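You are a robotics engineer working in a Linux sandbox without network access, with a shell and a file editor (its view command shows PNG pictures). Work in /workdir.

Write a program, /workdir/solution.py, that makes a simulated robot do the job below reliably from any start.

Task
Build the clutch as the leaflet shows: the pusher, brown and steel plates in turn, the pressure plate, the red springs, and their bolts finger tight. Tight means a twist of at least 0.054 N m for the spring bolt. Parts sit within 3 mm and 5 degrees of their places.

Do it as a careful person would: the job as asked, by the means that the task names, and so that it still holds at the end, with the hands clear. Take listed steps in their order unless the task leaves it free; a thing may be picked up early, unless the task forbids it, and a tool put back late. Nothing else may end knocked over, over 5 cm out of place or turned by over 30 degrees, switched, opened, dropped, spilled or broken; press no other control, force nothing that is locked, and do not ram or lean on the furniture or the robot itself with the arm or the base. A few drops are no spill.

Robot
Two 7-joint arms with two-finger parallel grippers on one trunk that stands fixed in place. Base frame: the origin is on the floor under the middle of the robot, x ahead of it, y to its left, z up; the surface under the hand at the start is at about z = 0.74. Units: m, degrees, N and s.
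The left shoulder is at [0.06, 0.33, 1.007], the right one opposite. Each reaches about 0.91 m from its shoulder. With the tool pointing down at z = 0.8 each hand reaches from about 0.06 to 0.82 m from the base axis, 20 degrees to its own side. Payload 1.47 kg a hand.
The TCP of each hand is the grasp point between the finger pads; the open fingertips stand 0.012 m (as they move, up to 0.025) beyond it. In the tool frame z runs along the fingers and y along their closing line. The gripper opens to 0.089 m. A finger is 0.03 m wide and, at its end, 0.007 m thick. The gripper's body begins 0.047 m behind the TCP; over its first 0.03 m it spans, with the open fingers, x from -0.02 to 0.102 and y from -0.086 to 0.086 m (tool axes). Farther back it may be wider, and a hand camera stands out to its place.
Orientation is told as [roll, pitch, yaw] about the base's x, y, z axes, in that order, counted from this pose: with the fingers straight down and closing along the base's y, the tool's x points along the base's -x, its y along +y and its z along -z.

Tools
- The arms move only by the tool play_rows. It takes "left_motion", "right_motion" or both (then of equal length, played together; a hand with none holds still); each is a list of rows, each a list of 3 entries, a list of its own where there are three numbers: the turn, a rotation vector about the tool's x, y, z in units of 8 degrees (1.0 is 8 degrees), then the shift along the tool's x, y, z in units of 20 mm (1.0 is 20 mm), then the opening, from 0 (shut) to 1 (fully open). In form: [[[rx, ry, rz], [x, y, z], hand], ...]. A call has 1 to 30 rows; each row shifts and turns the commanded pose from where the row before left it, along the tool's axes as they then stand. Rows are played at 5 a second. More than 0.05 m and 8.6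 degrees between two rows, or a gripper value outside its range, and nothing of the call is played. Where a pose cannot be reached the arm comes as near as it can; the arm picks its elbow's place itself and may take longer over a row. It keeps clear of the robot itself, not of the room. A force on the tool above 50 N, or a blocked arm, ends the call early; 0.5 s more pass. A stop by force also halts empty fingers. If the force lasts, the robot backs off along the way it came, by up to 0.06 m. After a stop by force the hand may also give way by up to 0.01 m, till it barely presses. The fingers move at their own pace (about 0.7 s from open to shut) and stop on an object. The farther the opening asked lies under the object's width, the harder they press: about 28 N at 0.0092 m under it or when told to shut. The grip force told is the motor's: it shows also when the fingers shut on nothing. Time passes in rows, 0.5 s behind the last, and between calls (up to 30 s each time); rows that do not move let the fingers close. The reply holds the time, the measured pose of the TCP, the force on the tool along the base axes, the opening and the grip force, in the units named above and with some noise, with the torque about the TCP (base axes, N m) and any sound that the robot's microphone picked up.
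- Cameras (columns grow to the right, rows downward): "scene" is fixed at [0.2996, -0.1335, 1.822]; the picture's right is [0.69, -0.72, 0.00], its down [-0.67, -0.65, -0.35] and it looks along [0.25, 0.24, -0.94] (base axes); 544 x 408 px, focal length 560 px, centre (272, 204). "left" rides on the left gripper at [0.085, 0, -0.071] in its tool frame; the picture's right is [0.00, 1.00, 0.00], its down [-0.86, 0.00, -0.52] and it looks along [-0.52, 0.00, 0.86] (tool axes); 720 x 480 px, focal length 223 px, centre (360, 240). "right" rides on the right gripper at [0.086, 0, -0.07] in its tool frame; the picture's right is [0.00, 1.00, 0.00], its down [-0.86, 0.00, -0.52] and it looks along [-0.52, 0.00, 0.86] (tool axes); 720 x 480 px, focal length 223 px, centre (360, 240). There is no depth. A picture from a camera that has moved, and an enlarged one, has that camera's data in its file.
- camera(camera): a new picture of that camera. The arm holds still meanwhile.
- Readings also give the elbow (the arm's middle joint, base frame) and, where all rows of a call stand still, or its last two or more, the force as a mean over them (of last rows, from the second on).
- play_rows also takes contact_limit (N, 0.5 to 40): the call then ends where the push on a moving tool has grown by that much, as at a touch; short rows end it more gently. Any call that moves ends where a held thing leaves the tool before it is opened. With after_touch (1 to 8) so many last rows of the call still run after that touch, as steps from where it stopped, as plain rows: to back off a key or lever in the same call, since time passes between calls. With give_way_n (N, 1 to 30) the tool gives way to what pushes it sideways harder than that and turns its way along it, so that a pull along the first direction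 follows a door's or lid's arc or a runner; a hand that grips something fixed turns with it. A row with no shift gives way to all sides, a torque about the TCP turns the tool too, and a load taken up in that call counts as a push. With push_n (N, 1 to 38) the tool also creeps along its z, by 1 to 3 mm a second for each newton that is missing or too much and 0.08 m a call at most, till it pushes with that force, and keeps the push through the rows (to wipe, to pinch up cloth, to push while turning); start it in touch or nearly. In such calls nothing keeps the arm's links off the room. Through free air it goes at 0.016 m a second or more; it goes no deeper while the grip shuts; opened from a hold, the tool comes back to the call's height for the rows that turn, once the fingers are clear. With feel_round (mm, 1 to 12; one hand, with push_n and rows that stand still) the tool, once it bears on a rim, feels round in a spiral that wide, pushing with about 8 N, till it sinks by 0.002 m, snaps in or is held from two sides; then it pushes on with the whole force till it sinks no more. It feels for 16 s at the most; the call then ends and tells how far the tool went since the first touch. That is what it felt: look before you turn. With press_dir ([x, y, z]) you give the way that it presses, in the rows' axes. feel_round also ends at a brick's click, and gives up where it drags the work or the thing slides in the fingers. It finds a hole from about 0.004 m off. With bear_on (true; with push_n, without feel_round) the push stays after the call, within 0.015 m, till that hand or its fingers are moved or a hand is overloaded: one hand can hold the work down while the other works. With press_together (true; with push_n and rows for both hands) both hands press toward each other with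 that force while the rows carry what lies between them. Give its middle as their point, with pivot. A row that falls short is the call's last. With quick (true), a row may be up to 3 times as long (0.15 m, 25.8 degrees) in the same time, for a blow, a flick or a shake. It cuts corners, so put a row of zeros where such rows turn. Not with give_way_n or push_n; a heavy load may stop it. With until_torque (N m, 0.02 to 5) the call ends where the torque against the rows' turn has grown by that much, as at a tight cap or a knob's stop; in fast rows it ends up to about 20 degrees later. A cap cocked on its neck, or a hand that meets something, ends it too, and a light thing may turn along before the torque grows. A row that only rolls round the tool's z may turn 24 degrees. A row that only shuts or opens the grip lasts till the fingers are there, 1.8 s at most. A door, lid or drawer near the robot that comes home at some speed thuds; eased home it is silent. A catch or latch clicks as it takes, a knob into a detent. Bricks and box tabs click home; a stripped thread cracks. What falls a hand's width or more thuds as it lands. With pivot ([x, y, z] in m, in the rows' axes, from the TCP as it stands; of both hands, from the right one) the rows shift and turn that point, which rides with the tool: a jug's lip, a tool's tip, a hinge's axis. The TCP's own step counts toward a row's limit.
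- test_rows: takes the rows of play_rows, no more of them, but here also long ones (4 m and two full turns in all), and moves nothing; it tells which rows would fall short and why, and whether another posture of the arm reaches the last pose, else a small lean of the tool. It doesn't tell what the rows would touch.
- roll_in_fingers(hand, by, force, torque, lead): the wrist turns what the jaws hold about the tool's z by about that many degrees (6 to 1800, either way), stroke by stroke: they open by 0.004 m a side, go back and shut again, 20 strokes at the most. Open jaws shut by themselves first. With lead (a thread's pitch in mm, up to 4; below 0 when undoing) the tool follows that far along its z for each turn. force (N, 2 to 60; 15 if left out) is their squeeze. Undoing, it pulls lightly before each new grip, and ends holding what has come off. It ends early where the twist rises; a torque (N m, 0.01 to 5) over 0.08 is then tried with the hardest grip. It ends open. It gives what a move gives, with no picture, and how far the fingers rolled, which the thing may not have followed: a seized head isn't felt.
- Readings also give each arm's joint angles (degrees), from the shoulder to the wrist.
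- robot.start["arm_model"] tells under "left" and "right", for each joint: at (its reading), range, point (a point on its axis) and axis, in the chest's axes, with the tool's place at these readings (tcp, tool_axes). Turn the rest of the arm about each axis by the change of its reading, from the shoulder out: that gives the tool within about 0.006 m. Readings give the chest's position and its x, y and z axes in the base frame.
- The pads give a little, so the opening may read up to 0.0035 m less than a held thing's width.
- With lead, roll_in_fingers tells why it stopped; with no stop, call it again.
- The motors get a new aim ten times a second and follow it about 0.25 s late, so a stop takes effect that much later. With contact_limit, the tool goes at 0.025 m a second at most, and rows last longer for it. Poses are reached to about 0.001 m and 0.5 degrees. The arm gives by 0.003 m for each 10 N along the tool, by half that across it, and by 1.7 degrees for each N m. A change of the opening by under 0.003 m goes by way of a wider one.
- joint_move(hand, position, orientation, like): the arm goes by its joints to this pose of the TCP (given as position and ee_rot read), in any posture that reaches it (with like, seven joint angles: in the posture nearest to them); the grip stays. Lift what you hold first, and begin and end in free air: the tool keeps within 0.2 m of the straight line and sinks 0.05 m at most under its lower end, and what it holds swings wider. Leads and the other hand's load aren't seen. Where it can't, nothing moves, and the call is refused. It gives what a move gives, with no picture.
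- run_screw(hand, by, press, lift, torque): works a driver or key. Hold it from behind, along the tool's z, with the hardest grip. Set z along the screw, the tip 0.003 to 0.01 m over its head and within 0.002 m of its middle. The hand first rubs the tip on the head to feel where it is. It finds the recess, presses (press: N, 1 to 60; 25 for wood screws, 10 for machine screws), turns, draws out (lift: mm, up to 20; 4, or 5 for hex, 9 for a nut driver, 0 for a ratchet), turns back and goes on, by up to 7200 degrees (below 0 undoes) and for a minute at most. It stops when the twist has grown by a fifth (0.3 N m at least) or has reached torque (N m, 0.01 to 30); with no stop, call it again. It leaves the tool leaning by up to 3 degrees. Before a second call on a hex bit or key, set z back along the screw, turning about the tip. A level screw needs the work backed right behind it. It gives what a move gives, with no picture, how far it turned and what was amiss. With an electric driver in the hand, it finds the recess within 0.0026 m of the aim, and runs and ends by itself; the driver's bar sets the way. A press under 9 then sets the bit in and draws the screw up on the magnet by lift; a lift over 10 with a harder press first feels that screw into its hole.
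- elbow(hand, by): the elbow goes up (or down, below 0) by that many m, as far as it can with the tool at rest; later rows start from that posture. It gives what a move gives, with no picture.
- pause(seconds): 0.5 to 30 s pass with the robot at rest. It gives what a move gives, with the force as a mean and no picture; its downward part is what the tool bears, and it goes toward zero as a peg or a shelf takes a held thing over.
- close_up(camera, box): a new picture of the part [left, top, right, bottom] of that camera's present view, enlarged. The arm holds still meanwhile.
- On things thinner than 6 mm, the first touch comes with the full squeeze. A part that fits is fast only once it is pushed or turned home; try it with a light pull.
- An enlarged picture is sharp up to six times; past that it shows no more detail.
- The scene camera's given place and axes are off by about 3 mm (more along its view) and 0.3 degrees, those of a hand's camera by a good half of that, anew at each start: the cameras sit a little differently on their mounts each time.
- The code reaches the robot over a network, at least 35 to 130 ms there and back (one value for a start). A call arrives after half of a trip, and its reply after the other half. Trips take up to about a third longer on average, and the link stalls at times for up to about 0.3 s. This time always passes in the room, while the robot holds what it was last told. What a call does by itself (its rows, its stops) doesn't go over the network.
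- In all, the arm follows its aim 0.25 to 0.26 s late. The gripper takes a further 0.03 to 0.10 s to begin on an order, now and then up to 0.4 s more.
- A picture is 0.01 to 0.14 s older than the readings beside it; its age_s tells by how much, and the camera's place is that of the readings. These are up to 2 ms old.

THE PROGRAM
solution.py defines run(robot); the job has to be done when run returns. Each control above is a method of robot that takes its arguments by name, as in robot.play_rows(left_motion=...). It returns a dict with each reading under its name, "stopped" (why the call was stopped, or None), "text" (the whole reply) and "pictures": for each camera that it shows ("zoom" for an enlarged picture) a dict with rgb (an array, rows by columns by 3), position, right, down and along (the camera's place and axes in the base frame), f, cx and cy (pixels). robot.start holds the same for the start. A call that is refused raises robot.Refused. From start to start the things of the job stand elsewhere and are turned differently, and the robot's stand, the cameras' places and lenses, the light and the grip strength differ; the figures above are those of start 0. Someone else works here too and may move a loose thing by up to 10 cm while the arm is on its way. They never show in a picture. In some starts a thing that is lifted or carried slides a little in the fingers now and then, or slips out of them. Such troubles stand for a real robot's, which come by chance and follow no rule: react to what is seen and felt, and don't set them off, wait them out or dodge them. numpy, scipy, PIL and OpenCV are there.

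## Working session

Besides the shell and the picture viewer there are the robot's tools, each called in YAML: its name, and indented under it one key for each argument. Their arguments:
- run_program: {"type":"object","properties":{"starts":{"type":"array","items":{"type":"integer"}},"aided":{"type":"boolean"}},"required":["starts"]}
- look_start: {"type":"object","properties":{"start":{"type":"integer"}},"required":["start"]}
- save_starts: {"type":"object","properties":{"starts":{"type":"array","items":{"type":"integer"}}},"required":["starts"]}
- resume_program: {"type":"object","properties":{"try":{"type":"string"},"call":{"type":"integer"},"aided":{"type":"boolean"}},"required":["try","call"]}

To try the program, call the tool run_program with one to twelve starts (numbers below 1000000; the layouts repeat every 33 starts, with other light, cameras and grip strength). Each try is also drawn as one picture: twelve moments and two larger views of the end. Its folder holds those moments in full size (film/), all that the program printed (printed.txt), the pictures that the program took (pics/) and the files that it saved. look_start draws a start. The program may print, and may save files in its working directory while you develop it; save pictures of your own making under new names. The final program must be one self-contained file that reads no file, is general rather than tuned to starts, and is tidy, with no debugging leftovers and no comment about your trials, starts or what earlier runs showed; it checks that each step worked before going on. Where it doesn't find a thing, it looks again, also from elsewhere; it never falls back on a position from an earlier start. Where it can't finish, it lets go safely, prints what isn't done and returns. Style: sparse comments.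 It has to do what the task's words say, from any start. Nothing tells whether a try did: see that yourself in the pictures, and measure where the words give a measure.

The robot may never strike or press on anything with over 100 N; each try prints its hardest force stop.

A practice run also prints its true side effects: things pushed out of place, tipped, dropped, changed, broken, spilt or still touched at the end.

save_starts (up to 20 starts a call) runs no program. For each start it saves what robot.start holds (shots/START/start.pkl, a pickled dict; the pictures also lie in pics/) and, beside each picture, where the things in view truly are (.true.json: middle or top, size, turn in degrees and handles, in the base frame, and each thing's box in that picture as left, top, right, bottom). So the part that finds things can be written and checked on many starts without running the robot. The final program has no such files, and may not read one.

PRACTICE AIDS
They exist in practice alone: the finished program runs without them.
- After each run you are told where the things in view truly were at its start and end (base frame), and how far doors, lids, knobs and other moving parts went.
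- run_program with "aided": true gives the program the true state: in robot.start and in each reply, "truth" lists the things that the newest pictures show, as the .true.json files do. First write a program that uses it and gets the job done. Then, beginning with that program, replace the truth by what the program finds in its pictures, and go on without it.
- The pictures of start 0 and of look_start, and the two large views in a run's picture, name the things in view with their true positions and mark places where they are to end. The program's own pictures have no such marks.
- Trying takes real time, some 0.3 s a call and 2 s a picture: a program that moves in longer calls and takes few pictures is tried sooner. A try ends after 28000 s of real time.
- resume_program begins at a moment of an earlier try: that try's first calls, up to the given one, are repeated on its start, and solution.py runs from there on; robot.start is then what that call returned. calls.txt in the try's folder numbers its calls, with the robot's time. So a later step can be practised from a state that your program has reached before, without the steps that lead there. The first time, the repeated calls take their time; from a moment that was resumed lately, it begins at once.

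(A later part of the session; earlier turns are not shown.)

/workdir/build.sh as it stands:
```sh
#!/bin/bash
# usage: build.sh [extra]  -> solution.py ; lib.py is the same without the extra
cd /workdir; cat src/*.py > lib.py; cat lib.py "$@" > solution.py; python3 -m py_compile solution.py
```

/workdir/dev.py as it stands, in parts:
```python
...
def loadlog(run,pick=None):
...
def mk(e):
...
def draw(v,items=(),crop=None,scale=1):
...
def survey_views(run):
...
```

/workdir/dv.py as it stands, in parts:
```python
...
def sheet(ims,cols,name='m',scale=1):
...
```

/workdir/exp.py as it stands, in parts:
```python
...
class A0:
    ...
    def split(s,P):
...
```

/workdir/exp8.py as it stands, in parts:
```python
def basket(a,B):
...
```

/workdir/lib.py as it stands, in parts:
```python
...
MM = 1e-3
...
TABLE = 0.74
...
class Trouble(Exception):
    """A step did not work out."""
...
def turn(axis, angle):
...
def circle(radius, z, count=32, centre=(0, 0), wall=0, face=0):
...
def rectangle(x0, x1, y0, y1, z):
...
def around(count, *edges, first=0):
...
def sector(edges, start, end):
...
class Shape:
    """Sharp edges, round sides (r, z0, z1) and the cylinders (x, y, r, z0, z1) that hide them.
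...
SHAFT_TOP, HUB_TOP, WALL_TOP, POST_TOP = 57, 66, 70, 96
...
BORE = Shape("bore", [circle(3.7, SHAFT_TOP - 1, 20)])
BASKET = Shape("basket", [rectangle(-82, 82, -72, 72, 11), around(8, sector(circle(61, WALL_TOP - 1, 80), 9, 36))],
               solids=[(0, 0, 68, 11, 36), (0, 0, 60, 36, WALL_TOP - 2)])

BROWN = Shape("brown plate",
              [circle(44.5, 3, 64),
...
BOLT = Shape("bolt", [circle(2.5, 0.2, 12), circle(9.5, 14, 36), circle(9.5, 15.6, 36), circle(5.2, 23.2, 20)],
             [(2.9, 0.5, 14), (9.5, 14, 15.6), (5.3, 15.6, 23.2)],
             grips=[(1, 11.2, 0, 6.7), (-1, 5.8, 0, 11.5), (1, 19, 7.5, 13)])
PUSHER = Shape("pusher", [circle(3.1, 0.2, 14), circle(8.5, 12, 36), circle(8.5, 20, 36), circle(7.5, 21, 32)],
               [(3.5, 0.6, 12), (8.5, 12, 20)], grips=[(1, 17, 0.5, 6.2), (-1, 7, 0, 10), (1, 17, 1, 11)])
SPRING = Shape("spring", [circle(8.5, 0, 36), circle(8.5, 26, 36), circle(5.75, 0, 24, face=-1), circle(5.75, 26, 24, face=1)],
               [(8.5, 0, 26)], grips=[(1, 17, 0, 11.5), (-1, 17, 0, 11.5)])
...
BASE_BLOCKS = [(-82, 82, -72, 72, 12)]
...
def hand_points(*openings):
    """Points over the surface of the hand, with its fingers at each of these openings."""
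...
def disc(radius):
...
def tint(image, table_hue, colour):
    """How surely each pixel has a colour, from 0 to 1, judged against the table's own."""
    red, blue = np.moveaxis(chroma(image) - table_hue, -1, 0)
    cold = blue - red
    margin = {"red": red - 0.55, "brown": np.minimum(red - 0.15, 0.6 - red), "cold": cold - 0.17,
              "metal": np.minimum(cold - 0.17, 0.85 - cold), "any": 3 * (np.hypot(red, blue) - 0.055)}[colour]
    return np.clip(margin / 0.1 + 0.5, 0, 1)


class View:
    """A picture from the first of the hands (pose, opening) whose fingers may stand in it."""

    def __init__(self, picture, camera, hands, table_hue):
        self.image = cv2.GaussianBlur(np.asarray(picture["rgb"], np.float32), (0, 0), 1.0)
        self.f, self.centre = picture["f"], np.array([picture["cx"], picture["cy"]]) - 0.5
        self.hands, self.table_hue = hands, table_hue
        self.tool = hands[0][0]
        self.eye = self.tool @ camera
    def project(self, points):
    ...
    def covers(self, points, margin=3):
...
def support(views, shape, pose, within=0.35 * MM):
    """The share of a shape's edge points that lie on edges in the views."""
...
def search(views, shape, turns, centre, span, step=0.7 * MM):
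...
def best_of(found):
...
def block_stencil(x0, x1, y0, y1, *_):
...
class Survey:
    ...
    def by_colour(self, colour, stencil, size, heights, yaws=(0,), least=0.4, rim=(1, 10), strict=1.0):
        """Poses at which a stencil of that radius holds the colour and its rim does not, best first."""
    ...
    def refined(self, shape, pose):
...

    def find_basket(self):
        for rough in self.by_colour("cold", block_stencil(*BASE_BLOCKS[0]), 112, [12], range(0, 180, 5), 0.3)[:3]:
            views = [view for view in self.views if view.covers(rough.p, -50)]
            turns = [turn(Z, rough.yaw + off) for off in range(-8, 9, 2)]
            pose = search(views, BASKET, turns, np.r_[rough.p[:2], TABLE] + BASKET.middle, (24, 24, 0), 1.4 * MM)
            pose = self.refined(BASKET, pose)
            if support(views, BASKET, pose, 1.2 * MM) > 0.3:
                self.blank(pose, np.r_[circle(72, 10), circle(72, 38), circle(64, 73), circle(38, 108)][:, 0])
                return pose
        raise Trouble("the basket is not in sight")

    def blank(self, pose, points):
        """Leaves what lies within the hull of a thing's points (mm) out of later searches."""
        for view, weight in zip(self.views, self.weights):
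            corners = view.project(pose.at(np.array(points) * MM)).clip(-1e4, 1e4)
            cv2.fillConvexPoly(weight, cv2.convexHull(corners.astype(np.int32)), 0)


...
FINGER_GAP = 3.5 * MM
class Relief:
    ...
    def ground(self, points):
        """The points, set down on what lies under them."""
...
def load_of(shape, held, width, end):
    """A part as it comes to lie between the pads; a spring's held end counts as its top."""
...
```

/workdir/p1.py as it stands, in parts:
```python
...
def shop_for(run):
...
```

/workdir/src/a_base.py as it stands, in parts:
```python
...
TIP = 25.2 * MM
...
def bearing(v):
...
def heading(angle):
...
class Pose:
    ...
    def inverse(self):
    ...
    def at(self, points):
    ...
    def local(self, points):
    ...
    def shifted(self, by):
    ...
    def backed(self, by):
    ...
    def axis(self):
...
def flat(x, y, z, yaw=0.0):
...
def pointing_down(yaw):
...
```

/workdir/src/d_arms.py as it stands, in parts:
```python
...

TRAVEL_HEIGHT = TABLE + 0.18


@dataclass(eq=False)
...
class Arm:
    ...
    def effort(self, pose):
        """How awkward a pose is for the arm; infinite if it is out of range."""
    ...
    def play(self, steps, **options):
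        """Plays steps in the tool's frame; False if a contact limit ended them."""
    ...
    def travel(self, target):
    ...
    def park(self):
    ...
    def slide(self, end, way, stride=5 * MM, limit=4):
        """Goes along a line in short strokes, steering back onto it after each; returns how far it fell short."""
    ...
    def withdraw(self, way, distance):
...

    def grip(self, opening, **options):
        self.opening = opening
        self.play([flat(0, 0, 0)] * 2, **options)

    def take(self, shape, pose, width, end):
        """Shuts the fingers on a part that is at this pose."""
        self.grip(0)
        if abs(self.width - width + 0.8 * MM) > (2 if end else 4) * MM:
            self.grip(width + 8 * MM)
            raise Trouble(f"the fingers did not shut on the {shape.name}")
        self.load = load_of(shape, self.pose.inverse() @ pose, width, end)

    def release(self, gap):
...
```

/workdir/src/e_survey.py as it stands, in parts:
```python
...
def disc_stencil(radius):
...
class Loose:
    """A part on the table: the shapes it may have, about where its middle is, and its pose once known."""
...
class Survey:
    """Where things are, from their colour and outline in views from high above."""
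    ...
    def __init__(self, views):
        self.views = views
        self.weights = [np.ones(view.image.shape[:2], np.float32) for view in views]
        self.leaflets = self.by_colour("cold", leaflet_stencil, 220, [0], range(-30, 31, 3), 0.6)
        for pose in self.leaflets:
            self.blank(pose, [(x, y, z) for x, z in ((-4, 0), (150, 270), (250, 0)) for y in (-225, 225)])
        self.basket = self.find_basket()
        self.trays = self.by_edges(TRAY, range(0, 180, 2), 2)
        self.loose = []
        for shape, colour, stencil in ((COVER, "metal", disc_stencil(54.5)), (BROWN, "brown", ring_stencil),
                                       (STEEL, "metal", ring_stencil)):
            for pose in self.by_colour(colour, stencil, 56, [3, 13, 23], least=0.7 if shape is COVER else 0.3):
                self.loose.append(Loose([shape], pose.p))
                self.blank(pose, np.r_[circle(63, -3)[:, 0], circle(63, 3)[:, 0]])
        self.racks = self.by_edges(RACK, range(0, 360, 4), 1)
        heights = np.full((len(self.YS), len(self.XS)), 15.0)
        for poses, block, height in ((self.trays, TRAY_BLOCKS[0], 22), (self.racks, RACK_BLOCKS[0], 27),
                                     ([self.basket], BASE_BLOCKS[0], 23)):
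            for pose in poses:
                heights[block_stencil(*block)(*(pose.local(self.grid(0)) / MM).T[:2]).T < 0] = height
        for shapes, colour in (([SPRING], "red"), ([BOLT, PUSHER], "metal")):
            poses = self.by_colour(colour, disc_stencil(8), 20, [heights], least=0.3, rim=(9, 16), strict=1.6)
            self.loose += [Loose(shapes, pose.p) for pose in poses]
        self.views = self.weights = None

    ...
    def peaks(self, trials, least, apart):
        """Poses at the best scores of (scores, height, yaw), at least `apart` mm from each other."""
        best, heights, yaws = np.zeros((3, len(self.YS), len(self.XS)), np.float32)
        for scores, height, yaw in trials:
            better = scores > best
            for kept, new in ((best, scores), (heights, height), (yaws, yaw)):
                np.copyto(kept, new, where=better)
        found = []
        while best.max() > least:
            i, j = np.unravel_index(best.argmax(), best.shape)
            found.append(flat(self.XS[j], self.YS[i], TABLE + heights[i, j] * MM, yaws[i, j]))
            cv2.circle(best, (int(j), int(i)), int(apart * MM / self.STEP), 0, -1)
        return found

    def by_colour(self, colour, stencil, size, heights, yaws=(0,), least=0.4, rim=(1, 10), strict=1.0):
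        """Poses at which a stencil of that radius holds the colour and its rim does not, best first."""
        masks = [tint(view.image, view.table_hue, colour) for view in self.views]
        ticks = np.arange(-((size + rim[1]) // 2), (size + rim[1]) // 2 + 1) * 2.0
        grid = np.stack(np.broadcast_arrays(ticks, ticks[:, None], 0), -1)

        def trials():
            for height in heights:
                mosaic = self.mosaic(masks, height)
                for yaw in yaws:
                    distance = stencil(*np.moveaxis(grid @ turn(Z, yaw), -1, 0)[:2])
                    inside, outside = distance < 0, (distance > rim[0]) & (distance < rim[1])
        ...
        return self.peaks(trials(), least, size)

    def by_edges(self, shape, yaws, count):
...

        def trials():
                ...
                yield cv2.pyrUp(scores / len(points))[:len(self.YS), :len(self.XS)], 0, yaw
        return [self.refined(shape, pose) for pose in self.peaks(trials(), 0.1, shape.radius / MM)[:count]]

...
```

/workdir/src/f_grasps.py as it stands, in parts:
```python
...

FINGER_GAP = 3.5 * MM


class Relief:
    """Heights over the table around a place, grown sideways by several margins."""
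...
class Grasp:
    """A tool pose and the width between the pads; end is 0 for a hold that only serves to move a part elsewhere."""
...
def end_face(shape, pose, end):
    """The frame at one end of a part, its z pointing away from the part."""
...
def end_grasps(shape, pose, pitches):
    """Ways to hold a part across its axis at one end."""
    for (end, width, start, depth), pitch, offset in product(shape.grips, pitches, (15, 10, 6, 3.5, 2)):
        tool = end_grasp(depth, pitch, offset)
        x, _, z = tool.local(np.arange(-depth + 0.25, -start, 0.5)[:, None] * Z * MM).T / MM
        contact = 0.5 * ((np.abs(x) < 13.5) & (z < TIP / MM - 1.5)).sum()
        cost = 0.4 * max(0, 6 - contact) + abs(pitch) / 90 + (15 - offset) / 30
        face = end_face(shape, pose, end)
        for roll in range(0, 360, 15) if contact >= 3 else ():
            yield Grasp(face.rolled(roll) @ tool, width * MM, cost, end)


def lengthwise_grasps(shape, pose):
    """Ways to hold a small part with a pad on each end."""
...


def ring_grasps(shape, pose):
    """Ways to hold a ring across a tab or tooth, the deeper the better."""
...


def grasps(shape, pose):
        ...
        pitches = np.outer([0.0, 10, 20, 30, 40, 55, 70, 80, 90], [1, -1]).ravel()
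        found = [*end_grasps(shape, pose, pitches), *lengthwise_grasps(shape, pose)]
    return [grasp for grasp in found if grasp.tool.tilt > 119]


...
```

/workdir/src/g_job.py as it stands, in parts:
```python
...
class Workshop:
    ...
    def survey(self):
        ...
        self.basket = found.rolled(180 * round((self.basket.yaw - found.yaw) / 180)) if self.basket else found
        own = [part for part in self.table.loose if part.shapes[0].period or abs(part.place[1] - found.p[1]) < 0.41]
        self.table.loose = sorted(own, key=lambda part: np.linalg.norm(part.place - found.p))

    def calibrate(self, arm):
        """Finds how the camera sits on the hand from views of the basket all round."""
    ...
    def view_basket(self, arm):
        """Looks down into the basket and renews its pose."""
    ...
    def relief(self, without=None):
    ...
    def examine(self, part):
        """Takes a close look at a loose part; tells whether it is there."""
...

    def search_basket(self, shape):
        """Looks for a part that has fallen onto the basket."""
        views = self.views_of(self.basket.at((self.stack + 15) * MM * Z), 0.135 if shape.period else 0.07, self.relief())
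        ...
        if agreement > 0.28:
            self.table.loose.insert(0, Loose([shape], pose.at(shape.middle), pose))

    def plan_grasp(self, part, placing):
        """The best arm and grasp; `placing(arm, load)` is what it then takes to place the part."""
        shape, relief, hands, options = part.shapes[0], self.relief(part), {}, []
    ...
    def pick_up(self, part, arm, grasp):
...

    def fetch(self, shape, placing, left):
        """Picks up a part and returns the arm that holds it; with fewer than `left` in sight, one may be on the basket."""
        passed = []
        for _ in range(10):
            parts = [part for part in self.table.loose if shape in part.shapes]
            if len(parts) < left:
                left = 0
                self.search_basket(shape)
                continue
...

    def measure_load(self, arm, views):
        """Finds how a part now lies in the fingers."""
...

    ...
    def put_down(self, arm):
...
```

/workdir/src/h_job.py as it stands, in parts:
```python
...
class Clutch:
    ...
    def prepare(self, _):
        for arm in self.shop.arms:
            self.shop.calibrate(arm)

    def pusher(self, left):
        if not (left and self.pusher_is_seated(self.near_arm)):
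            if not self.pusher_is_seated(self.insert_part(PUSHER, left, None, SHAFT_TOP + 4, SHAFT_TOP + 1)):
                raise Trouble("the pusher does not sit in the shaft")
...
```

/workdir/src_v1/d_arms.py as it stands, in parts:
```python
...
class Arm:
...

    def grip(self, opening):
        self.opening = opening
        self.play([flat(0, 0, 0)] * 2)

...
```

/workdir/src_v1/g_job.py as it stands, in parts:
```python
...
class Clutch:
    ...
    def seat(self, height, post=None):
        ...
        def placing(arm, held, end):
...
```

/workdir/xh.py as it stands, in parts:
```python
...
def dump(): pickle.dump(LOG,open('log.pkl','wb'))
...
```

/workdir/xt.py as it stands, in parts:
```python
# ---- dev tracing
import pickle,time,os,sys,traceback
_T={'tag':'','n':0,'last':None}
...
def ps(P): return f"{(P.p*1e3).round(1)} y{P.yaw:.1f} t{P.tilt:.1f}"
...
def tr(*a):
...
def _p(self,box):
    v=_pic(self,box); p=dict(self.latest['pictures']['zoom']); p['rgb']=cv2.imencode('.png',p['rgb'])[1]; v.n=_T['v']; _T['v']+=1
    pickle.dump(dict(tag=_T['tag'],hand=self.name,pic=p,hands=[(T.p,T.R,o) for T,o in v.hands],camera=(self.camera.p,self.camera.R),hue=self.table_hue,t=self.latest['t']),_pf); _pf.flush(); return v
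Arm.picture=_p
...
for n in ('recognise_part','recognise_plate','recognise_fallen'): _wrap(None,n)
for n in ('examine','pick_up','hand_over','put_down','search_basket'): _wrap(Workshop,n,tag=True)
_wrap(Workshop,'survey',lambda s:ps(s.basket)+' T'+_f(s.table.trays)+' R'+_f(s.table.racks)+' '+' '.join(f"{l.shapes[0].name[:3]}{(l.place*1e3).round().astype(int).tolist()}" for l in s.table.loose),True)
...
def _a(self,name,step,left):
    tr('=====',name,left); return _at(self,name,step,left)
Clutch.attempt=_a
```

View /workdir/v/m.png

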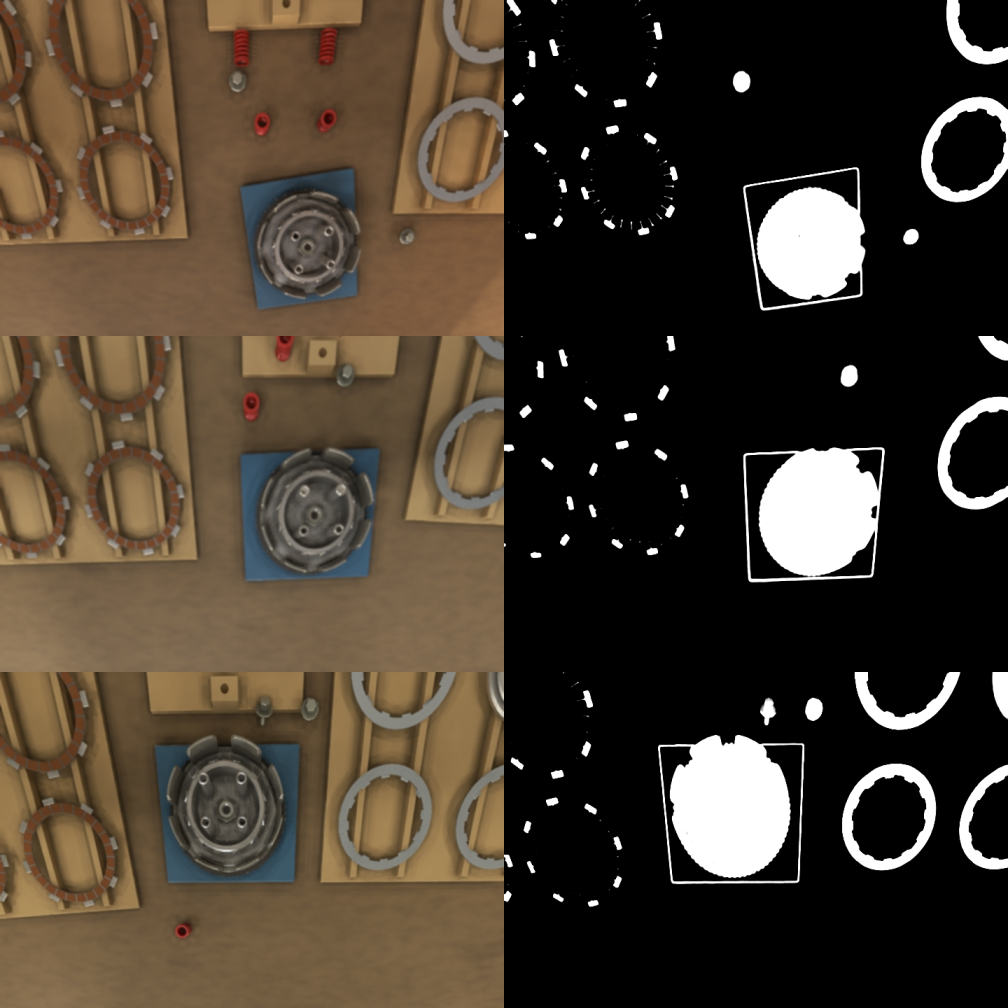

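```bash
cd /workdir && python3 - <<'E'
p='src/e_survey.py'; s=open(p).read()
s=s.replace('''        masks = [tint(view.image, view.table_hue, colour) for view in self.views]
''','''        masks = [cv2.morphologyEx(tint(view.image, view.table_hue, colour), cv2.MORPH_OPEN, disc(3 * (colour == "metal")))
                 for view in self.views]
''')
open(p,'w').write(s)
E
./build.sh xt.py; cat > s3.py <<'E'
from dev import *
import sys
from collections import Counter
for s in sys.argv[1:]:
    V=survey_views(s); t=time.time(); S=Survey(V); c=Counter(l.shapes[0].name[:3] for l in S.loose if l.shapes[0].period or abs(l.place[1]-S.basket.p[1])<.41)
    print(s,round(time.time()-t,1),ps(S.basket),len(S.trays),len(S.racks),dict(c))
    pickle.dump(S,open(f'v/S_{s}.pkl','wb'))
E
(python3 s3.py 025_start12 025_start15 025_start16 025_start24 025_start29 025_start6 > /tmp/a.txt &  python3 s3.py 025_start7 025_start8 026_start100 026_start114 026_start121 028_start133; wait; cat /tmp/a.txt)
cat > t.py <<'E'
from dev import *
for run,ks in (('026_start121',(94,101,108)),('026_start114',(153,159,165))):
    L=loadlog(run)
    for k in ks:
        V=[mk(e) for e in L[k:k+6]]; assert all(e['tag']=='survey' for e in L[k:k+6])
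        S=Survey(V); print(run,k,ps(S.basket),[(l.shapes[0].name[:2],*(S.basket.local(l.place)*1e3)[:2].round().astype(int).tolist()) for l in S.loose if abs(l.place[1]-S.basket.p[1])<.41])
E
python3 t.py
```

```text
025_start7 14.8 [535.9  97.8 740. ] yaw 91.6 tilt 0.0 2 1 {'pre': 1, 'bro': 4, 'ste': 3, 'spr': 4, 'bol': 5}
025_start8 13.9 [526.7   8.3 740. ] yaw 90.1 tilt 0.0 2 1 {'pre': 1, 'bro': 4, 'ste': 3, 'spr': 4, 'bol': 5}
026_start100 14.4 [519.   55.5 740. ] yaw 98.1 tilt 0.0 2 1 {'pre': 1, 'bro': 4, 'ste': 3, 'spr': 4, 'bol': 4}
026_start114 16.0 [526.7 108.6 740. ] yaw 90.2 tilt 0.0 2 1 {'pre': 1, 'bro': 4, 'ste': 3, 'spr': 4, 'bol': 5}
026_start121 16.3 [485.5 107.4 740. ] yaw 93.8 tilt 0.0 2 1 {'pre': 1, 'bro': 4, 'ste': 3, 'spr': 4, 'bol': 5}
028_start133 20.2 [518.2  54.9 740. ] yaw 98.1 tilt 0.0 2 1 {'pre': 1, 'bro': 4, 'ste': 3, 'spr': 4, 'bol': 5}
025_start12 13.9 [488.5  67.9 740. ] yaw 173.8 tilt 0.0 2 1 {'pre': 1, 'bro': 4, 'ste': 3, 'spr': 4, 'bol': 5}
025_start15 14.8 [529.9 110.4 740. ] yaw 91.2 tilt 0.0 2 1 {'pre': 1, 'bro': 4, 'ste': 3, 'spr': 4, 'bol': 6}
025_start16 12.5 [487.7  11.  740. ] yaw 92.3 tilt 0.0 2 1 {'pre': 1, 'bro': 4, 'ste': 3, 'spr': 4, 'bol': 6}
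025_start24 16.6 [528.5  58.5 740. ] yaw 90.5 tilt 0.0 2 1 {'pre': 1, 'bro': 4, 'ste': 3, 'spr': 4, 'bol': 5}
025_start29 16.0 [581.8 119.8 740. ] yaw 88.1 tilt 0.0 2 1 {'pre': 1, 'bro': 4, 'ste': 3, 'spr': 4, 'bol': 5}
025_start6 16.9 [414.3  13.  740. ] yaw 8.5 tilt 0.0 2 1 {'pre': 1, 'bro': 4, 'ste': 3, 'spr': 4, 'bol': 5}
026_start121 94 [482.6 104.3 740. ] yaw 94.0 tilt 0.0 [('sp', 91, -190), ('sp', -258, -268), ('sp', -85, -158), ('sp', 38, -168), ('bo', 51, -276), ('bo', 9, -275), ('bo', -301, -265), ('bo', -74, 34)]
026_start121 101 [ 833.4 -468.3  740. ] yaw -0.1 tilt 0.0 [('sp', -66, 334), ('bo', -66, 290), ('bo', 45, 68), ('bo', -75, -24), ('bo', -77, 32), ('bo', -69, 62), ('bo', -49, 68), ('bo', -291, 120), ('bo', -79, -4), ('bo', -357, 120)]
026_start121 108 [482.6 104.5 740. ] yaw 93.9 tilt 0.0 [('sp', 91, -190), ('sp', -257, -268), ('sp', 38, -168), ('sp', -85, -158), ('bo', 9, -275), ('bo', 49, -275), ('bo', -301, -265), ('bo', -72, 36), ('bo', -35, -69)]
026_start114 153 [527.3 109.6 740. ] yaw 90.1 tilt 0.0 [('sp', 14, -231), ('sp', -66, -233), ('sp', 65, 131), ('sp', -94, -153), ('bo', 128, -229), ('bo', -90, -101), ('bo', -42, -101), ('bo', -8, -159)]
026_start114 159 [527.5 109.5 740. ] yaw 89.8 tilt 0.0 [('sp', -67, -235), ('sp', 15, -230), ('sp', 66, 132), ('sp', -93, -153), ('bo', 129, -228), ('bo', -89, -101), ('bo', -41, -101), ('bo', -9, -159), ('bo', -29, -71), ('bo', 69, -38)]
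026_start114 165 [527.6 109.5 740. ] yaw 90.1 tilt 0.0 [('sp', -94, -152), ('sp', -66, -232), ('sp', 12, -230), ('sp', 65, 131), ('bo', 128, -229), ('bo', -90, -100), ('bo', -42, -100), ('bo', -10, -160), ('bo', 72, -27)]
```

```bash
cd /workdir && cat > t.py <<'E'
from dev import *
import lib
op=Survey.peaks
def pk(self,trials,least,apart):
    if apart!=20: return op(self,trials,least,apart)
    T=list(trials); f=op(self,iter(T),0.12,apart); sc=T[0][0]
    out=[]
    for p in f:
        if abs(p.p[1]-self.basket.p[1])<.41:
            j,i=int(round((p.p[0]-.27)/.002)),int(round((p.p[1]+.5)/.002)); q=self.basket.local(p.p)*1e3
            out.append(f"{sc[i,j]:.2f}"+(f"@r{np.hypot(*q[:2]):.0f}" if np.hypot(*q[:2])<115 else ''))
    print('   ',*out,end=' |')
    return f
Survey.peaks=pk
import sys
for a in sys.argv[1:]:
    run,k=a.split(':'); L=loadlog(run); k=int(k)
    V=[mk(e) for e in L[k:k+6]] if k else survey_views(run)
    print(a,end=''); Survey(V); print()
E
(python3 t.py 026_start100:0 025_start15:0 025_start16:0 025_start6:0 > /tmp/a.txt & python3 t.py 026_start114:159 026_start114:165 026_start121:108 025_start12:0; wait; cat /tmp/a.txt)
```

```text
026_start114:159    0.96 0.95 0.94 0.93 |    1.00 0.98 0.89@r109 0.60 0.35@r76 0.34@r79 0.14@r77 0.14@r79 0.14@r83 |
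026_start114:165    1.00 0.99 0.97 0.92 |    1.00 0.99 0.84@r109 0.59 0.36@r77 0.16@r75 |
026_start121:108    0.97 0.96 0.90 0.88 |    1.00 1.00 1.00 0.46@r81 0.32@r78 0.27 0.22@r77 0.20@r110 0.17@r79 0.13@r111 |
025_start12:0    0.96 0.85 0.79 0.76 |    0.96 0.96 0.96 0.95 0.84 0.20@r78 0.13@r82 |
026_start100:0    0.96 0.90 0.85 0.76@r100 |    1.00 1.00 1.00 0.99 0.27 0.24@r79 0.19@r78 |
025_start15:0    0.96 0.94 0.92 0.88 |    1.00 0.99 0.94 0.94 0.82@r108 0.36@r74 0.28@r78 0.18@r77 |
025_start16:0    0.94 0.92 0.90 0.86 |    1.00 0.99 0.96 0.92 0.85 0.33@r78 0.16@r98 0.14@r91 |
025_start6:0    0.90 0.90 0.81 0.74 |    1.00 1.00 1.00 0.98 0.92 |
```

```bash
cd /workdir && cat > t.py <<'E'
from dev import *
V=survey_views('026_start100'); ims=[]; ms=[]
for v in V:
    u=v.project(np.array([.677,-.015,.757])).astype(int)
    if v.covers(np.array([.677,-.015,.757]),0):
        c=lambda im: cv2.copyMakeBorder(im,*[80]*4,cv2.BORDER_CONSTANT)[u[1]:u[1]+160,u[0]:u[0]+160]
        ims.append(c(draw(v))); ms.append(c((tint(v.image,v.table_hue,'metal')*255).astype(np.uint8)))
sheet(ims+ms,len(ims),scale=1.3)
E
python3 t.py
```

```text
(no output)
```

View /workdir/v/m.png

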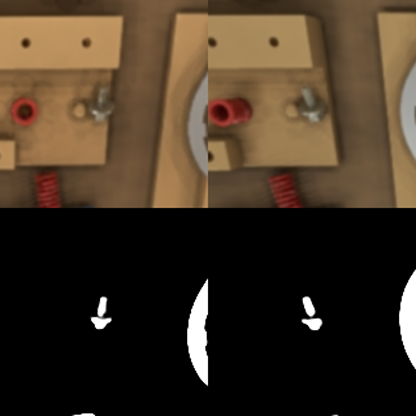

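```bash
cd /workdir && python3 - <<'E'
p='src/e_survey.py'; s=open(p).read()
s=s.replace('''        masks = [cv2.morphologyEx(tint(view.image, view.table_hue, colour), cv2.MORPH_OPEN, disc(3 * (colour == "metal")))
                 for view in self.views]
''','''        masks = [tint(view.image, view.table_hue, colour) for view in self.views]
''')
a=s.index("    def find_basket"); b=s.index("    def blank")
s=s[:a]+'''    def find_basket(self):
        found = []
        for rough in self.by_colour("cold", block_stencil(*BASE_BLOCKS[0]), 112, [12], range(0, 180, 5), 0.3)[:3]:
            views = [view for view in self.views if view.covers(rough.p, -50)]
            turns = [turn(Z, rough.yaw + off) for off in range(-8, 9, 2)]
            pose = search(views, BASKET, turns, np.r_[rough.p[:2], TABLE] + BASKET.middle, (24, 24, 0), 1.4 * MM)
            pose = self.refined(BASKET, pose)
            found.append((support(views, WALL, pose, 1.2 * MM), BASKET, pose))
        agreement, _, pose = best_of(found)
        if agreement < 0.3:
            raise Trouble("the basket is not in sight")
        self.blank(pose, np.r_[circle(72, 10), circle(72, 38), circle(64, 73), circle(38, 108)][:, 0])
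        return pose

'''+s[b:]
open(p,'w').write(s)
p='src/b_shapes.py'; s=open(p).read()
a=s.index('BASKET = Shape("basket"'); b=s.index("BROWN = Shape")
s=s[:a]+'''WALL_EDGES = around(8, sector(circle(61, WALL_TOP - 1, 80), 9, 36))
WALL = Shape("wall", [WALL_EDGES])
BASKET = Shape("basket", [rectangle(-82, 82, -72, 72, 11), WALL_EDGES], solids=[(0, 0, 68, 11, 36), (0, 0, 60, 36, 68)])

'''+s[b:]
open(p,'w').write(s)
p='src/c_vision.py'; s=open(p).read()
a=s.index('    margin = {"red"'); b=s.index("class View")
s=s[:a]+'''    margin = {"red": red - 0.55, "brown": np.minimum(red - 0.15, 0.6 - red), "cold": cold - 0.17,
              "metal": np.minimum(cold - 0.17, 0.8 - cv2.dilate(cold, disc(4)))}[colour]
    return np.clip(margin / 0.1 + 0.5, 0, 1)


'''+s[b:]
open(p,'w').write(s)
E
./build.sh xt.py; cat > t.py <<'E'
from dev import *
import lib
op=Survey.peaks
def pk(self,trials,least,apart):
    if apart!=20: return op(self,trials,least,apart)
    T=list(trials); f=op(self,iter(T),0.1,apart); sc=T[0][0]
    out=[]
    for p in f:
        if abs(p.p[1]-self.basket.p[1])<.41:
            j,i=int(round((p.p[0]-.27)/.002)),int(round((p.p[1]+.5)/.002)); q=self.basket.local(p.p)*1e3
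            out.append(f"{sc[i,j]:.2f}"+(f"@r{np.hypot(*q[:2]):.0f}" if np.hypot(*q[:2])<115 else ''))
    print('   ',*out,end=' |')
    return f
Survey.peaks=pk
os_=lib.support
def sp(v,sh,P,*a):
    s=os_(v,sh,P,*a); print(f' W{s:.2f}',end=''); return s
lib.support=sp
import sys
for a in sys.argv[1:]:
    run,k=a.split(':'); L=loadlog(run); k=int(k)
    V=[mk(e) for e in L[k:k+6]] if k else survey_views(run)
    print(a,end=''); S=Survey(V); print(sum(bool(l.shapes[0].period) for l in S.loose))
E
(python3 t.py 026_start100:0 025_start15:0 025_start16:0 025_start6:0 025_start7:0 025_start8:0 > /tmp/a.txt & python3 t.py 026_start114:159 026_start114:165 026_start121:101 026_start121:108 025_start12:0 025_start29:0; wait; cat /tmp/a.txt)
```

```text
026_start114:159 W0.74 W0.05    0.96 0.95 0.94 0.93 |    1.00 0.98 0.89@r109 0.61 0.23@r77 0.17@r74 |0
026_start114:165 W0.77 W0.03    1.00 0.99 0.97 0.92 |    1.00 1.00 0.84@r109 0.60 0.19@r79 |0
026_start121:101 W0.05 W0.70    0.99 0.94 0.88 0.85 |    1.00 1.00 0.98 0.42 0.37@r80 0.22@r111 0.18@r78 0.15@r111 |0
026_start121:108 W0.12 W0.69    0.97 0.96 0.90 0.88 |    1.00 1.00 1.00 0.40 0.39@r80 0.20@r110 0.18@r79 0.13@r112 0.11@r78 |0
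025_start12:0 W0.71 W0.34 W0.00    0.96 0.85 0.79 0.76 |    0.98 0.98 0.97 0.96 0.86 0.12@r77 |8
025_start29:0 W0.60 W0.16 W0.31    0.97 0.92 0.84 0.84 |    1.00 1.00 0.99 0.94 0.76 |8
026_start100:0 W0.60 W0.31 W0.00    0.96 0.90 0.85 0.76@r100 |    1.00 1.00 1.00 0.99 0.42 0.11 |8
025_start15:0 W0.61 W0.07 W0.27    0.96 0.94 0.92 0.88 |    1.00 0.99 0.95 0.95 0.82@r108 0.14@r81 0.13 0.11@r74 |8
025_start16:0 W0.85 W0.21    0.94 0.92 0.90 0.86 |    1.00 1.00 0.97 0.94 0.87 0.35@r78 0.12@r80 |8
025_start6:0 W0.72 W0.29    0.90 0.90 0.81 0.74 |    1.00 1.00 1.00 0.99 0.95 |8
025_start7:0 W0.43 W0.03 W0.27    0.99 0.96 0.96 0.89 |    1.00 1.00 0.89 0.59 0.54 0.17@r81 0.12@r76 |8
025_start8:0 W0.80 W0.33    1.00 0.97 0.93@r111 0.89 |    1.00 0.97 0.95 0.91@r113 0.83 |8
```

```bash
cd /workdir && python3 - <<'E'
p='src/e_survey.py'; s=open(p).read()
a=s.index('        for shapes, colour in (([SPRING], "red")'); b=s.index("        self.views = self.weights = None")
s=s[:a]+'''        self.faint = []
        for shapes, colour in (([SPRING], "red"), ([BOLT, PUSHER], "metal")):
            for score, pose in self.by_colour(colour, disc_stencil(8), 20, [heights], least=0.12, rim=(9, 16), strict=1.6):
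                if abs(pose.p[1] - self.basket.p[1]) < 0.41:
                    (self.loose if score > 0.3 else self.faint).append(Loose(shapes, pose.p))
        self.loose.sort(key=lambda part: np.linalg.norm(part.place - self.basket.p))
'''+s[b:]
s=s.replace('''        self.leaflets = self.by_colour("cold", leaflet_stencil, 220, [0], range(-30, 31, 3), 0.6)''','''        self.leaflets = [pose for _, pose in self.by_colour("cold", leaflet_stencil, 220, [0], range(-30, 31, 3), 0.6)]''')
s=s.replace("for pose in self.by_colour(colour, stencil, 56","for _, pose in self.by_colour(colour, stencil, 56")
s=s.replace("for rough in self.by_colour(","for _, rough in self.by_colour(")
s=s.replace("for pose in self.peaks(trials(), 0.1","for _, pose in self.peaks(trials(), 0.1")
s=s.replace("found.append(flat(self.XS[j], self.YS[i], TABLE + heights[i, j] * MM, yaws[i, j]))","found.append((best[i, j], flat(self.XS[j], self.YS[i], TABLE + heights[i, j] * MM, yaws[i, j])))")
s=s.replace('"""Poses at the best scores of (scores, height, yaw), at least `apart` mm from each other."""','"""Scores and poses at the peaks of trials (scores, height, yaw), at least `apart` mm from each other."""')
s=s.replace('"""Poses at which a stencil of that radius holds the colour and its rim does not, best first."""','"""Scores and poses at which a stencil of that radius holds the colour and its rim does not, best first."""')
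open(p,'w').write(s)
p='src/g_job.py'; s=open(p).read()
s=s.replace('''        own = [part for part in self.table.loose if part.shapes[0].period or abs(part.place[1] - found.p[1]) < 0.41]
        self.table.loose = sorted(own, key=lambda part: np.linalg.norm(part.place - found.p))
''','')
s=s.replace('''    def search_basket(self, shape):
        """Looks for a part that has fallen onto the basket."""''','''    def look_for_missing(self, shape):
        """Looks for a part that has fallen onto the basket, else takes up the survey's faint sightings."""''')
s=s.replace('''            self.table.loose.insert(0, Loose([shape], pose.at(shape.middle), pose))
''','''            self.table.loose.insert(0, Loose([shape], pose.at(shape.middle), pose))
        else:
            self.table.loose += [part for part in self.table.faint if shape in part.shapes][:4]
''').replace("self.search_basket(shape)","self.look_for_missing(shape)").replace("for _ in range(10):\n            parts","for _ in range(14):\n            parts")
open(p,'w').write(s)
E
sed -i "s/'search_basket'/'look_for_missing'/" xt.py; ./build.sh xt.py; rm v/S_*; cat > p3.py <<'E'
from p1 import *
from collections import Counter
rng=np.random.default_rng(int(sys.argv[2])); C,W=shop_for(sys.argv[1]); mode=sys.argv[3]
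W.table.loose=[l for l in W.table.loose if not l.shapes[0].period]
if mode=='cover': W.stack=61.5; W.covered=True; W.sprung=[0,1,2]
rel=W.relief(); res=Counter()
def cloud(sh):
    return np.concatenate([sh.edges[:,0]]+[circle(r/MM,z/MM,16)[:,0]*MM for r,a,b in sh.rounds for z in np.linspace(a,b,5)])
n=0; t0=time.time()
while n<int(sys.argv[4]):
    sh,tilt=[(SPRING,90),(SPRING,0),(BOLT,119),(BOLT,180),(BOLT,65),(BOLT,0),(PUSHER,180),(PUSHER,0),(PUSHER,70),(PUSHER,90)][rng.integers(10 if mode=='table' else 5)]
    xy=W.basket.p[:2]+(rng.uniform([-.15,-.25],[.27,.25]) if mode=='table' else rng.uniform(-.045,.045,2))
    if xy[0]<.33: continue
    R=turn(Z,rng.uniform(0,360))@turn(Y,tilt); P=Pose(np.r_[xy,0]-R@sh.middle,R); pts=P.at(cloud(sh)); g=rel.ground(pts)[:,2]
    lift=g-pts[:,2]; P=P.shifted(Z*lift.max())
    if lift.max()-(g.min()-pts[:,2].min())>.003 or (mode=='table' and g.max()>.755): continue
    n+=1; part=Loose([sh],P.at(sh.middle),P); place=C.seat(112,None if sh is PUSHER else 3)
    pl=W.plan_grasp(part,partial(C.placing,place))
    if pl:
        arm,g=pl; c=C.placing(place,arm,load_of(sh,g.tool.inverse()@P,g.width,g.end)) if g.end else 99
        k='direct' if c<3 else 'one' if c<6 else 'two' if c<10 else 'move'
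        risk=rel.risk(g.tool.at(hand_points(g.width+2*FINGER_GAP,g.width)))
        k+='!'*int(risk>=4)
    else: k='NONE'; print('none',sh.name,tilt,(part.place*1e3).round(),(W.basket.local(part.place)*1e3).round(),'az',round(bearing(P.axis)))
    res[(sh.name,tilt,k)]+=1
print(round((time.time()-t0)/n,1),'s each'); print('; '.join(f"{a}{b} {k}:{v}" for (a,b,k),v in sorted(res.items())))
E
(python3 p3.py 026_start100 1 table 50 > /tmp/a.txt 2>&1 & python3 p3.py 026_start114 2 cover 40; wait; cat /tmp/a.txt)
```

```text
none spring 90 [495. 103. 822.] [-6. 32. 82.] az -119
none bolt 65 [561. 114. 822.] [  5. -34.  82.] az -103
none bolt 119 [499. 106. 824.] [-2. 28. 84.] az 65
none bolt 119 [561. 119. 824.] [ 10. -35.  84.] az -24
none bolt 65 [551. 141. 822.] [ 33. -24.  82.] az 169
none bolt 65 [565. 110. 822.] [  2. -39.  82.] az 142
none spring 90 [554. 115. 822.] [  6. -27.  82.] az 33
none bolt 119 [530. 141. 824.] [32. -3. 84.] az -17
none bolt 65 [497. 110. 822.] [ 2. 30. 82.] az 108
none bolt 119 [564. 122. 824.] [ 13. -38.  84.] az 69
3.5 s each
bolt65 NONE:4; bolt65 direct:2; bolt119 NONE:4; bolt119 one:1; bolt180 one:6; bolt180 one!:1; spring0 direct:18; spring0 direct!:1; spring90 NONE:2; spring90 move:1
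none bolt 65 [ 768. -122.  748.] [-211. -222.    8.] az -18
none bolt 119 [ 600. -181.  758.] [-245.  -47.   18.] az -89
none bolt 65 [595. -30. 748.] [-95. -63.   8.] az -76
none pusher 70 [572. 253. 755.] [188. -80.  15.] az 152
none bolt 65 [716. 248. 748.] [ 163. -223.    8.] az -122
none pusher 70 [395. 218. 747.] [179.  99.   7.] az 59
none pusher 70 [ 590. -120.  755.] [-184.  -45.   15.] az -13
none bolt 65 [ 569. -131.  756.] [-191.  -24.   16.] az 80
none pusher 90 [652.  91. 756.] [  16. -137.   16.] az 57
none bolt 65 [ 377. -154.  748.] [-187.  170.    8.] az 78
none bolt 65 [378. 219. 748.] [181. 117.   8.] az 22
none bolt 119 [774. 182. 750.] [  89. -270.   10.] az 122
none pusher 70 [ 630. -136.  755.] [-205.  -83.   15.] az 41
none bolt 65 [382. 209. 748.] [171. 113.   8.] az -77
none bolt 65 [767. -20. 748.] [-110. -235.    8.] az -88
4.4 s each
bolt0 direct:4; bolt65 NONE:8; bolt119 NONE:2; bolt119 one:1; bolt180 one:2; pusher0 direct:7; pusher0 two:1; pusher0 two!:1; pusher70 NONE:4; pusher70 two!:1; pusher90 NONE:1; pusher90 move:7; pusher180 one:4; spring0 direct:6; spring90 move:1
```

```bash
cd /workdir && sed -i 's/(15, 10, 6, 3.5, 2)):/(15, 10, 6, 2.5, 0, -2.5, -5)):/; s/cost = 0.4 \* max(0, 6 - contact) + abs(pitch) \/ 90 + (15 - offset) \/ 30/cost = 0.4 * max(0, 6 - contact) + abs(pitch) \/ 90 + 0.15 * max(0, 6 - margin)/' src/f_grasps.py && python3 - <<'E'
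p='/workdir/src/f_grasps.py'; s=open(p).read()
a=s.index("        contact = 0.5"); b=s.index("        face = end_face(shape, pose, end)\n        for roll")
s=s[:a]+'''        inside = np.minimum(15 - np.abs(x), TIP / MM - z)
        contact = 0.5 * (inside > 1.5).sum()
        cost = 0.4 * max(0, 6 - contact) + 0.3 * max(0, 6 - inside.max()) + abs(pitch) / 90 + abs(x.mean()) / 40
'''+s[b:]
open(p,'w').write(s)
E
./build.sh xt.py; (python3 p3.py 026_start100 1 table 50 > /tmp/a.txt 2>&1 & python3 p3.py 026_start114 2 cover 40; wait; cat /tmp/a.txt)
```

```text
none spring 90 [495. 103. 822.] [-6. 32. 82.] az -119
none bolt 65 [561. 114. 822.] [  5. -34.  82.] az -103
none bolt 119 [499. 106. 824.] [-2. 28. 84.] az 65
none bolt 119 [561. 119. 824.] [ 10. -35.  84.] az -24
none bolt 65 [551. 141. 822.] [ 33. -24.  82.] az 169
none bolt 65 [565. 110. 822.] [  2. -39.  82.] az 142
none spring 90 [554. 115. 822.] [  6. -27.  82.] az 33
none bolt 65 [497. 110. 822.] [ 2. 30. 82.] az 108
4.6 s each
bolt65 NONE:4; bolt65 direct!:2; bolt119 NONE:2; bolt119 one:1; bolt119 one!:2; bolt180 one:6; bolt180 one!:1; spring0 direct:19; spring90 NONE:2; spring90 move:1
none bolt 65 [ 768. -122.  748.] [-211. -222.    8.] az -18
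none pusher 70 [572. 253. 755.] [188. -80.  15.] az 152
none bolt 65 [716. 248. 748.] [ 163. -223.    8.] az -122
none pusher 70 [ 590. -120.  755.] [-184.  -45.   15.] az -13
none bolt 119 [774. 182. 750.] [  89. -270.   10.] az 122
5.3 s each
bolt0 direct:3; bolt0 direct!:1; bolt65 NONE:2; bolt65 two:6; bolt119 NONE:1; bolt119 one:2; bolt180 one:2; pusher0 direct:7; pusher0 two:1; pusher0 two!:1; pusher70 NONE:2; pusher70 two:3; pusher90 one:5; pusher90 two:2; pusher90 two!:1; pusher180 one:4; spring0 direct:6; spring90 one:1
```

```bash
cd /workdir && python3 - <<'E'
p='src/f_grasps.py'; s=open(p).read()
a=s.index("def lengthwise_grasps"); b=s.index("def ring_grasps")
s=s[:a]+'''def rough_grasps(shape, pose):
    """Ways to take a small part from above, best along or across its axis."""
    middle, body = pose.at(shape.middle), pose.at(shape.edges[:, 0])
    for off, lean, offset, depth in product(range(0, 360, 15), (0, 25, -25), (0, 10, -10), (5, 2)):
        R = pointing_down(bearing(pose.axis) + off) @ turn(Y, lean)
        tool = Pose(middle + R @ [offset * MM, 0, depth * MM - TIP], R)
        across = tool.local(body)[:, 1]
        askew = abs(np.sin(np.radians(2 * off)) * np.sin(np.radians(pose.tilt)))
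        if askew < 0.6:
            yield Grasp(tool.shifted(R[:, 1] * (across.max() + across.min()) / 2), round(np.ptp(across), 3),
                        3 * askew + abs(offset) / 15 + (5 - depth) / 3, 0)


'''+s[b:]
s=s.replace("*lengthwise_grasps(shape, pose)]","*rough_grasps(shape, pose)]")
open(p,'w').write(s)

p='src/d_arms.py'; s=open(p).read()
s=s.replace('''        if abs(self.width - width + 0.8 * MM) > (2 if end else 4) * MM:
            self.grip(width + 8 * MM)
            raise Trouble(f"the fingers did not shut on the {shape.name}")
        self.load = load_of(shape, self.pose.inverse() @ pose, width, end)
''','''        if abs(self.width - width + 0.8 * MM) > 2 * MM if end else self.width < 4 * MM:
            self.grip(width + 2 * FINGER_GAP)
            self.withdraw(-self.pose.axis, 0.015)
            raise Trouble(f"the fingers did not shut on the {shape.name}")
        self.load = load_of(shape, self.pose.inverse() @ pose, width if end else self.width, end)
''')
s=s.replace('''    def grip(self, opening, **options):
        self.opening = opening
        self.play([flat(0, 0, 0)] * 2, **options)''','''    def grip(self, opening):
        self.opening = opening
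        self.play([flat(0, 0, 0)] * 2)''')
s=s.replace("TRAVEL_HEIGHT = TABLE + 0.18\n","TRAVEL_HEIGHT = TABLE + 0.18\nFINGER_GAP = 3.5 * MM\n")
open(p,'w').write(s)
p='src/f_grasps.py'; s=open(p).read()
s=s.replace("FINGER_GAP = 3.5 * MM\n\n\n","")
open(p,'w').write(s)

p='src/g_job.py'; s=open(p).read()
a=s.index("    def fetch(self"); b=s.index("    def measure_load")
s=s[:a]+'''    def drag(self, part):
        """Draws a small part that offers no hold into the open, with the shut fingertips on its top."""
        relief, hand, options = self.relief(part), hand_points(0), []
        body = part.pose.at(part.shapes[0].edges[:, 0])
        top = body[body[:, 2] > body[:, 2].max() - 0.7 * MM].mean(0)
        around_it = np.concatenate([circle(r, 0, 36)[:, 0] for r in (8, 13, 18, 23)]) * MM + part.place
        for way in heading(np.arange(0, 360, 20)):
            blocked = sum(min(9, relief.risk(body + (ahead * way + 3 * Z) * MM)) for ahead in (7, 14))
            crowded = 30 * np.mean(relief.ground(around_it + 14 * MM * way)[:, 2] > part.place[2] - 4 * MM)
            for arm, yaw, offset in product(self.arms, range(0, 360, 45), (0, 5, 10)):
                R = pointing_down(bearing(way) + yaw)
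                tool = Pose(top + offset * MM * way + TIP * Z, R)
                cost = blocked + crowded + arm.effort(tool) + offset / 5 + 2 * abs(R[:, 1] @ way)
                if cost < np.inf and (offset < 7 or yaw % 180 == 0):
                    options.append((cost + relief.risk(np.r_[tool.at(hand), tool.at(hand) + 0.02 * way]), arm, tool, way))
        cost, arm, tool, way = min(options, key=lambda option: option[0], default=(np.inf,) * 4)
        if cost == np.inf:
            raise Trouble(f"the {part.shapes[0].name} cannot be reached")
        arm.other.park()
        arm.opening = 0
        arm.travel(tool.backed(0.012))
        arm.slide(tool.backed(-1.5 * MM), -Z, 3 * MM, limit=2)
        arm.play([flat(0, 0, 0)] * 2 + [Pose(tool.R.T @ way * 3 * MM, np.eye(3))] * 7, push_n=2.5)
        arm.withdraw(Z, 0.015)
        part.place = part.place + 14 * MM * way

    def fetch(self, shape, placing, left):
        """Picks up a part and returns the arm that holds it; with fewer than `left` in sight, one is missing."""
        holdless = []
        for _ in range(16):
            parts = [part for part in self.table.loose if shape in part.shapes]
            if len(parts) < left:
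                left = 0
                self.look_for_missing(shape)
            elif part := next((part for part in parts if part not in holdless), None):
                if not self.examine(part):
                    self.table.loose.remove(part)
                elif shape in part.shapes and (plan := self.plan_grasp(part, placing)):
                    arm, grasp = plan
                    self.pick_up(part, arm, grasp)
                    if grasp.end:
                        return arm
                    self.put_down(arm)
                elif shape in part.shapes:
                    holdless.append(part)
            elif holdless and not shape.period:
                self.drag(holdless.pop())
            else:
                break
        raise Trouble(f"no {shape.name} could be found and reached")

'''+s[b:]
s=s.replace("        if agreement < 0.3:\n            return False\n        part.shapes","        if agreement < (0.3 if plate else 0.4):\n            return False\n        part.shapes")
open(p,'w').write(s)
p='src/h_job.py'; s=open(p).read()
s=s.replace('''            self.shop.calibrate(arm)

''','''            self.shop.calibrate(arm)
        self.shop.survey()
        self.shop.view_basket(self.near_arm)

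''')
open(p,'w').write(s)
E
sed -i "s/'look_for_missing'/'look_for_missing','drag'/" xt.py
./build.sh xt.py; (python3 p3.py 026_start100 1 table 50 > /tmp/a.txt 2>&1 & python3 p3.py 026_start114 2 cover 40; wait; cat /tmp/a.txt)
```

```text
none spring 90 [495. 103. 822.] [-6. 32. 82.] az -119
none bolt 119 [499. 106. 824.] [-2. 28. 84.] az 65
none bolt 65 [565. 110. 822.] [  2. -39.  82.] az 142
none spring 90 [554. 115. 822.] [  6. -27.  82.] az 33
none bolt 65 [497. 110. 822.] [ 2. 30. 82.] az 108
5.0 s each
bolt65 NONE:2; bolt65 direct!:2; bolt65 move:2; bolt119 NONE:1; bolt119 move:2; bolt119 one:1; bolt119 one!:1; bolt180 one:6; bolt180 one!:1; spring0 direct:19; spring90 NONE:2; spring90 move:1
none bolt 65 [ 768. -122.  748.] [-211. -222.    8.] az -18
none bolt 65 [716. 248. 748.] [ 163. -223.    8.] az -122
none bolt 119 [774. 182. 750.] [  89. -270.   10.] az 122
5.8 s each
bolt0 direct:3; bolt0 direct!:1; bolt65 NONE:2; bolt65 two:6; bolt119 NONE:1; bolt119 one:2; bolt180 one:2; pusher0 direct:7; pusher0 two:1; pusher0 two!:1; pusher70 move:2; pusher70 two:3; pusher90 one:5; pusher90 two:2; pusher90 two!:1; pusher180 one:4; spring0 direct:6; spring90 one:1
```

```bash
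cd /workdir && python3 - <<'E'
p='xt.py'; s=open(p).read()
s=s.replace("hue=self.table_hue,t=self.latest['t'])","hue=self.table_hue,t=self.latest['t'],truth=self.latest.get('truth'))")
s=s.replace("tr('=====',name,left)","tr('=====',name,left,f'rss{resource.getrusage(0).ru_maxrss//1024}')").replace("import pickle,time,os,sys,traceback","import pickle,time,os,sys,traceback,resource")
open(p,'w').write(s)
E
./build.sh xt.py; python3 -m pyflakes lib.py 2>/dev/null | head; rm -rf runs/00[3-9]* runs/01[0-9]*; df -h /workdir | tail -1; free -m | head -2
```

```text
/dev/vda        252G  3.1G   79G   4% /
               total        used        free      shared  buff/cache   available
Mem:            3984         328        3692          13         174        3656
```

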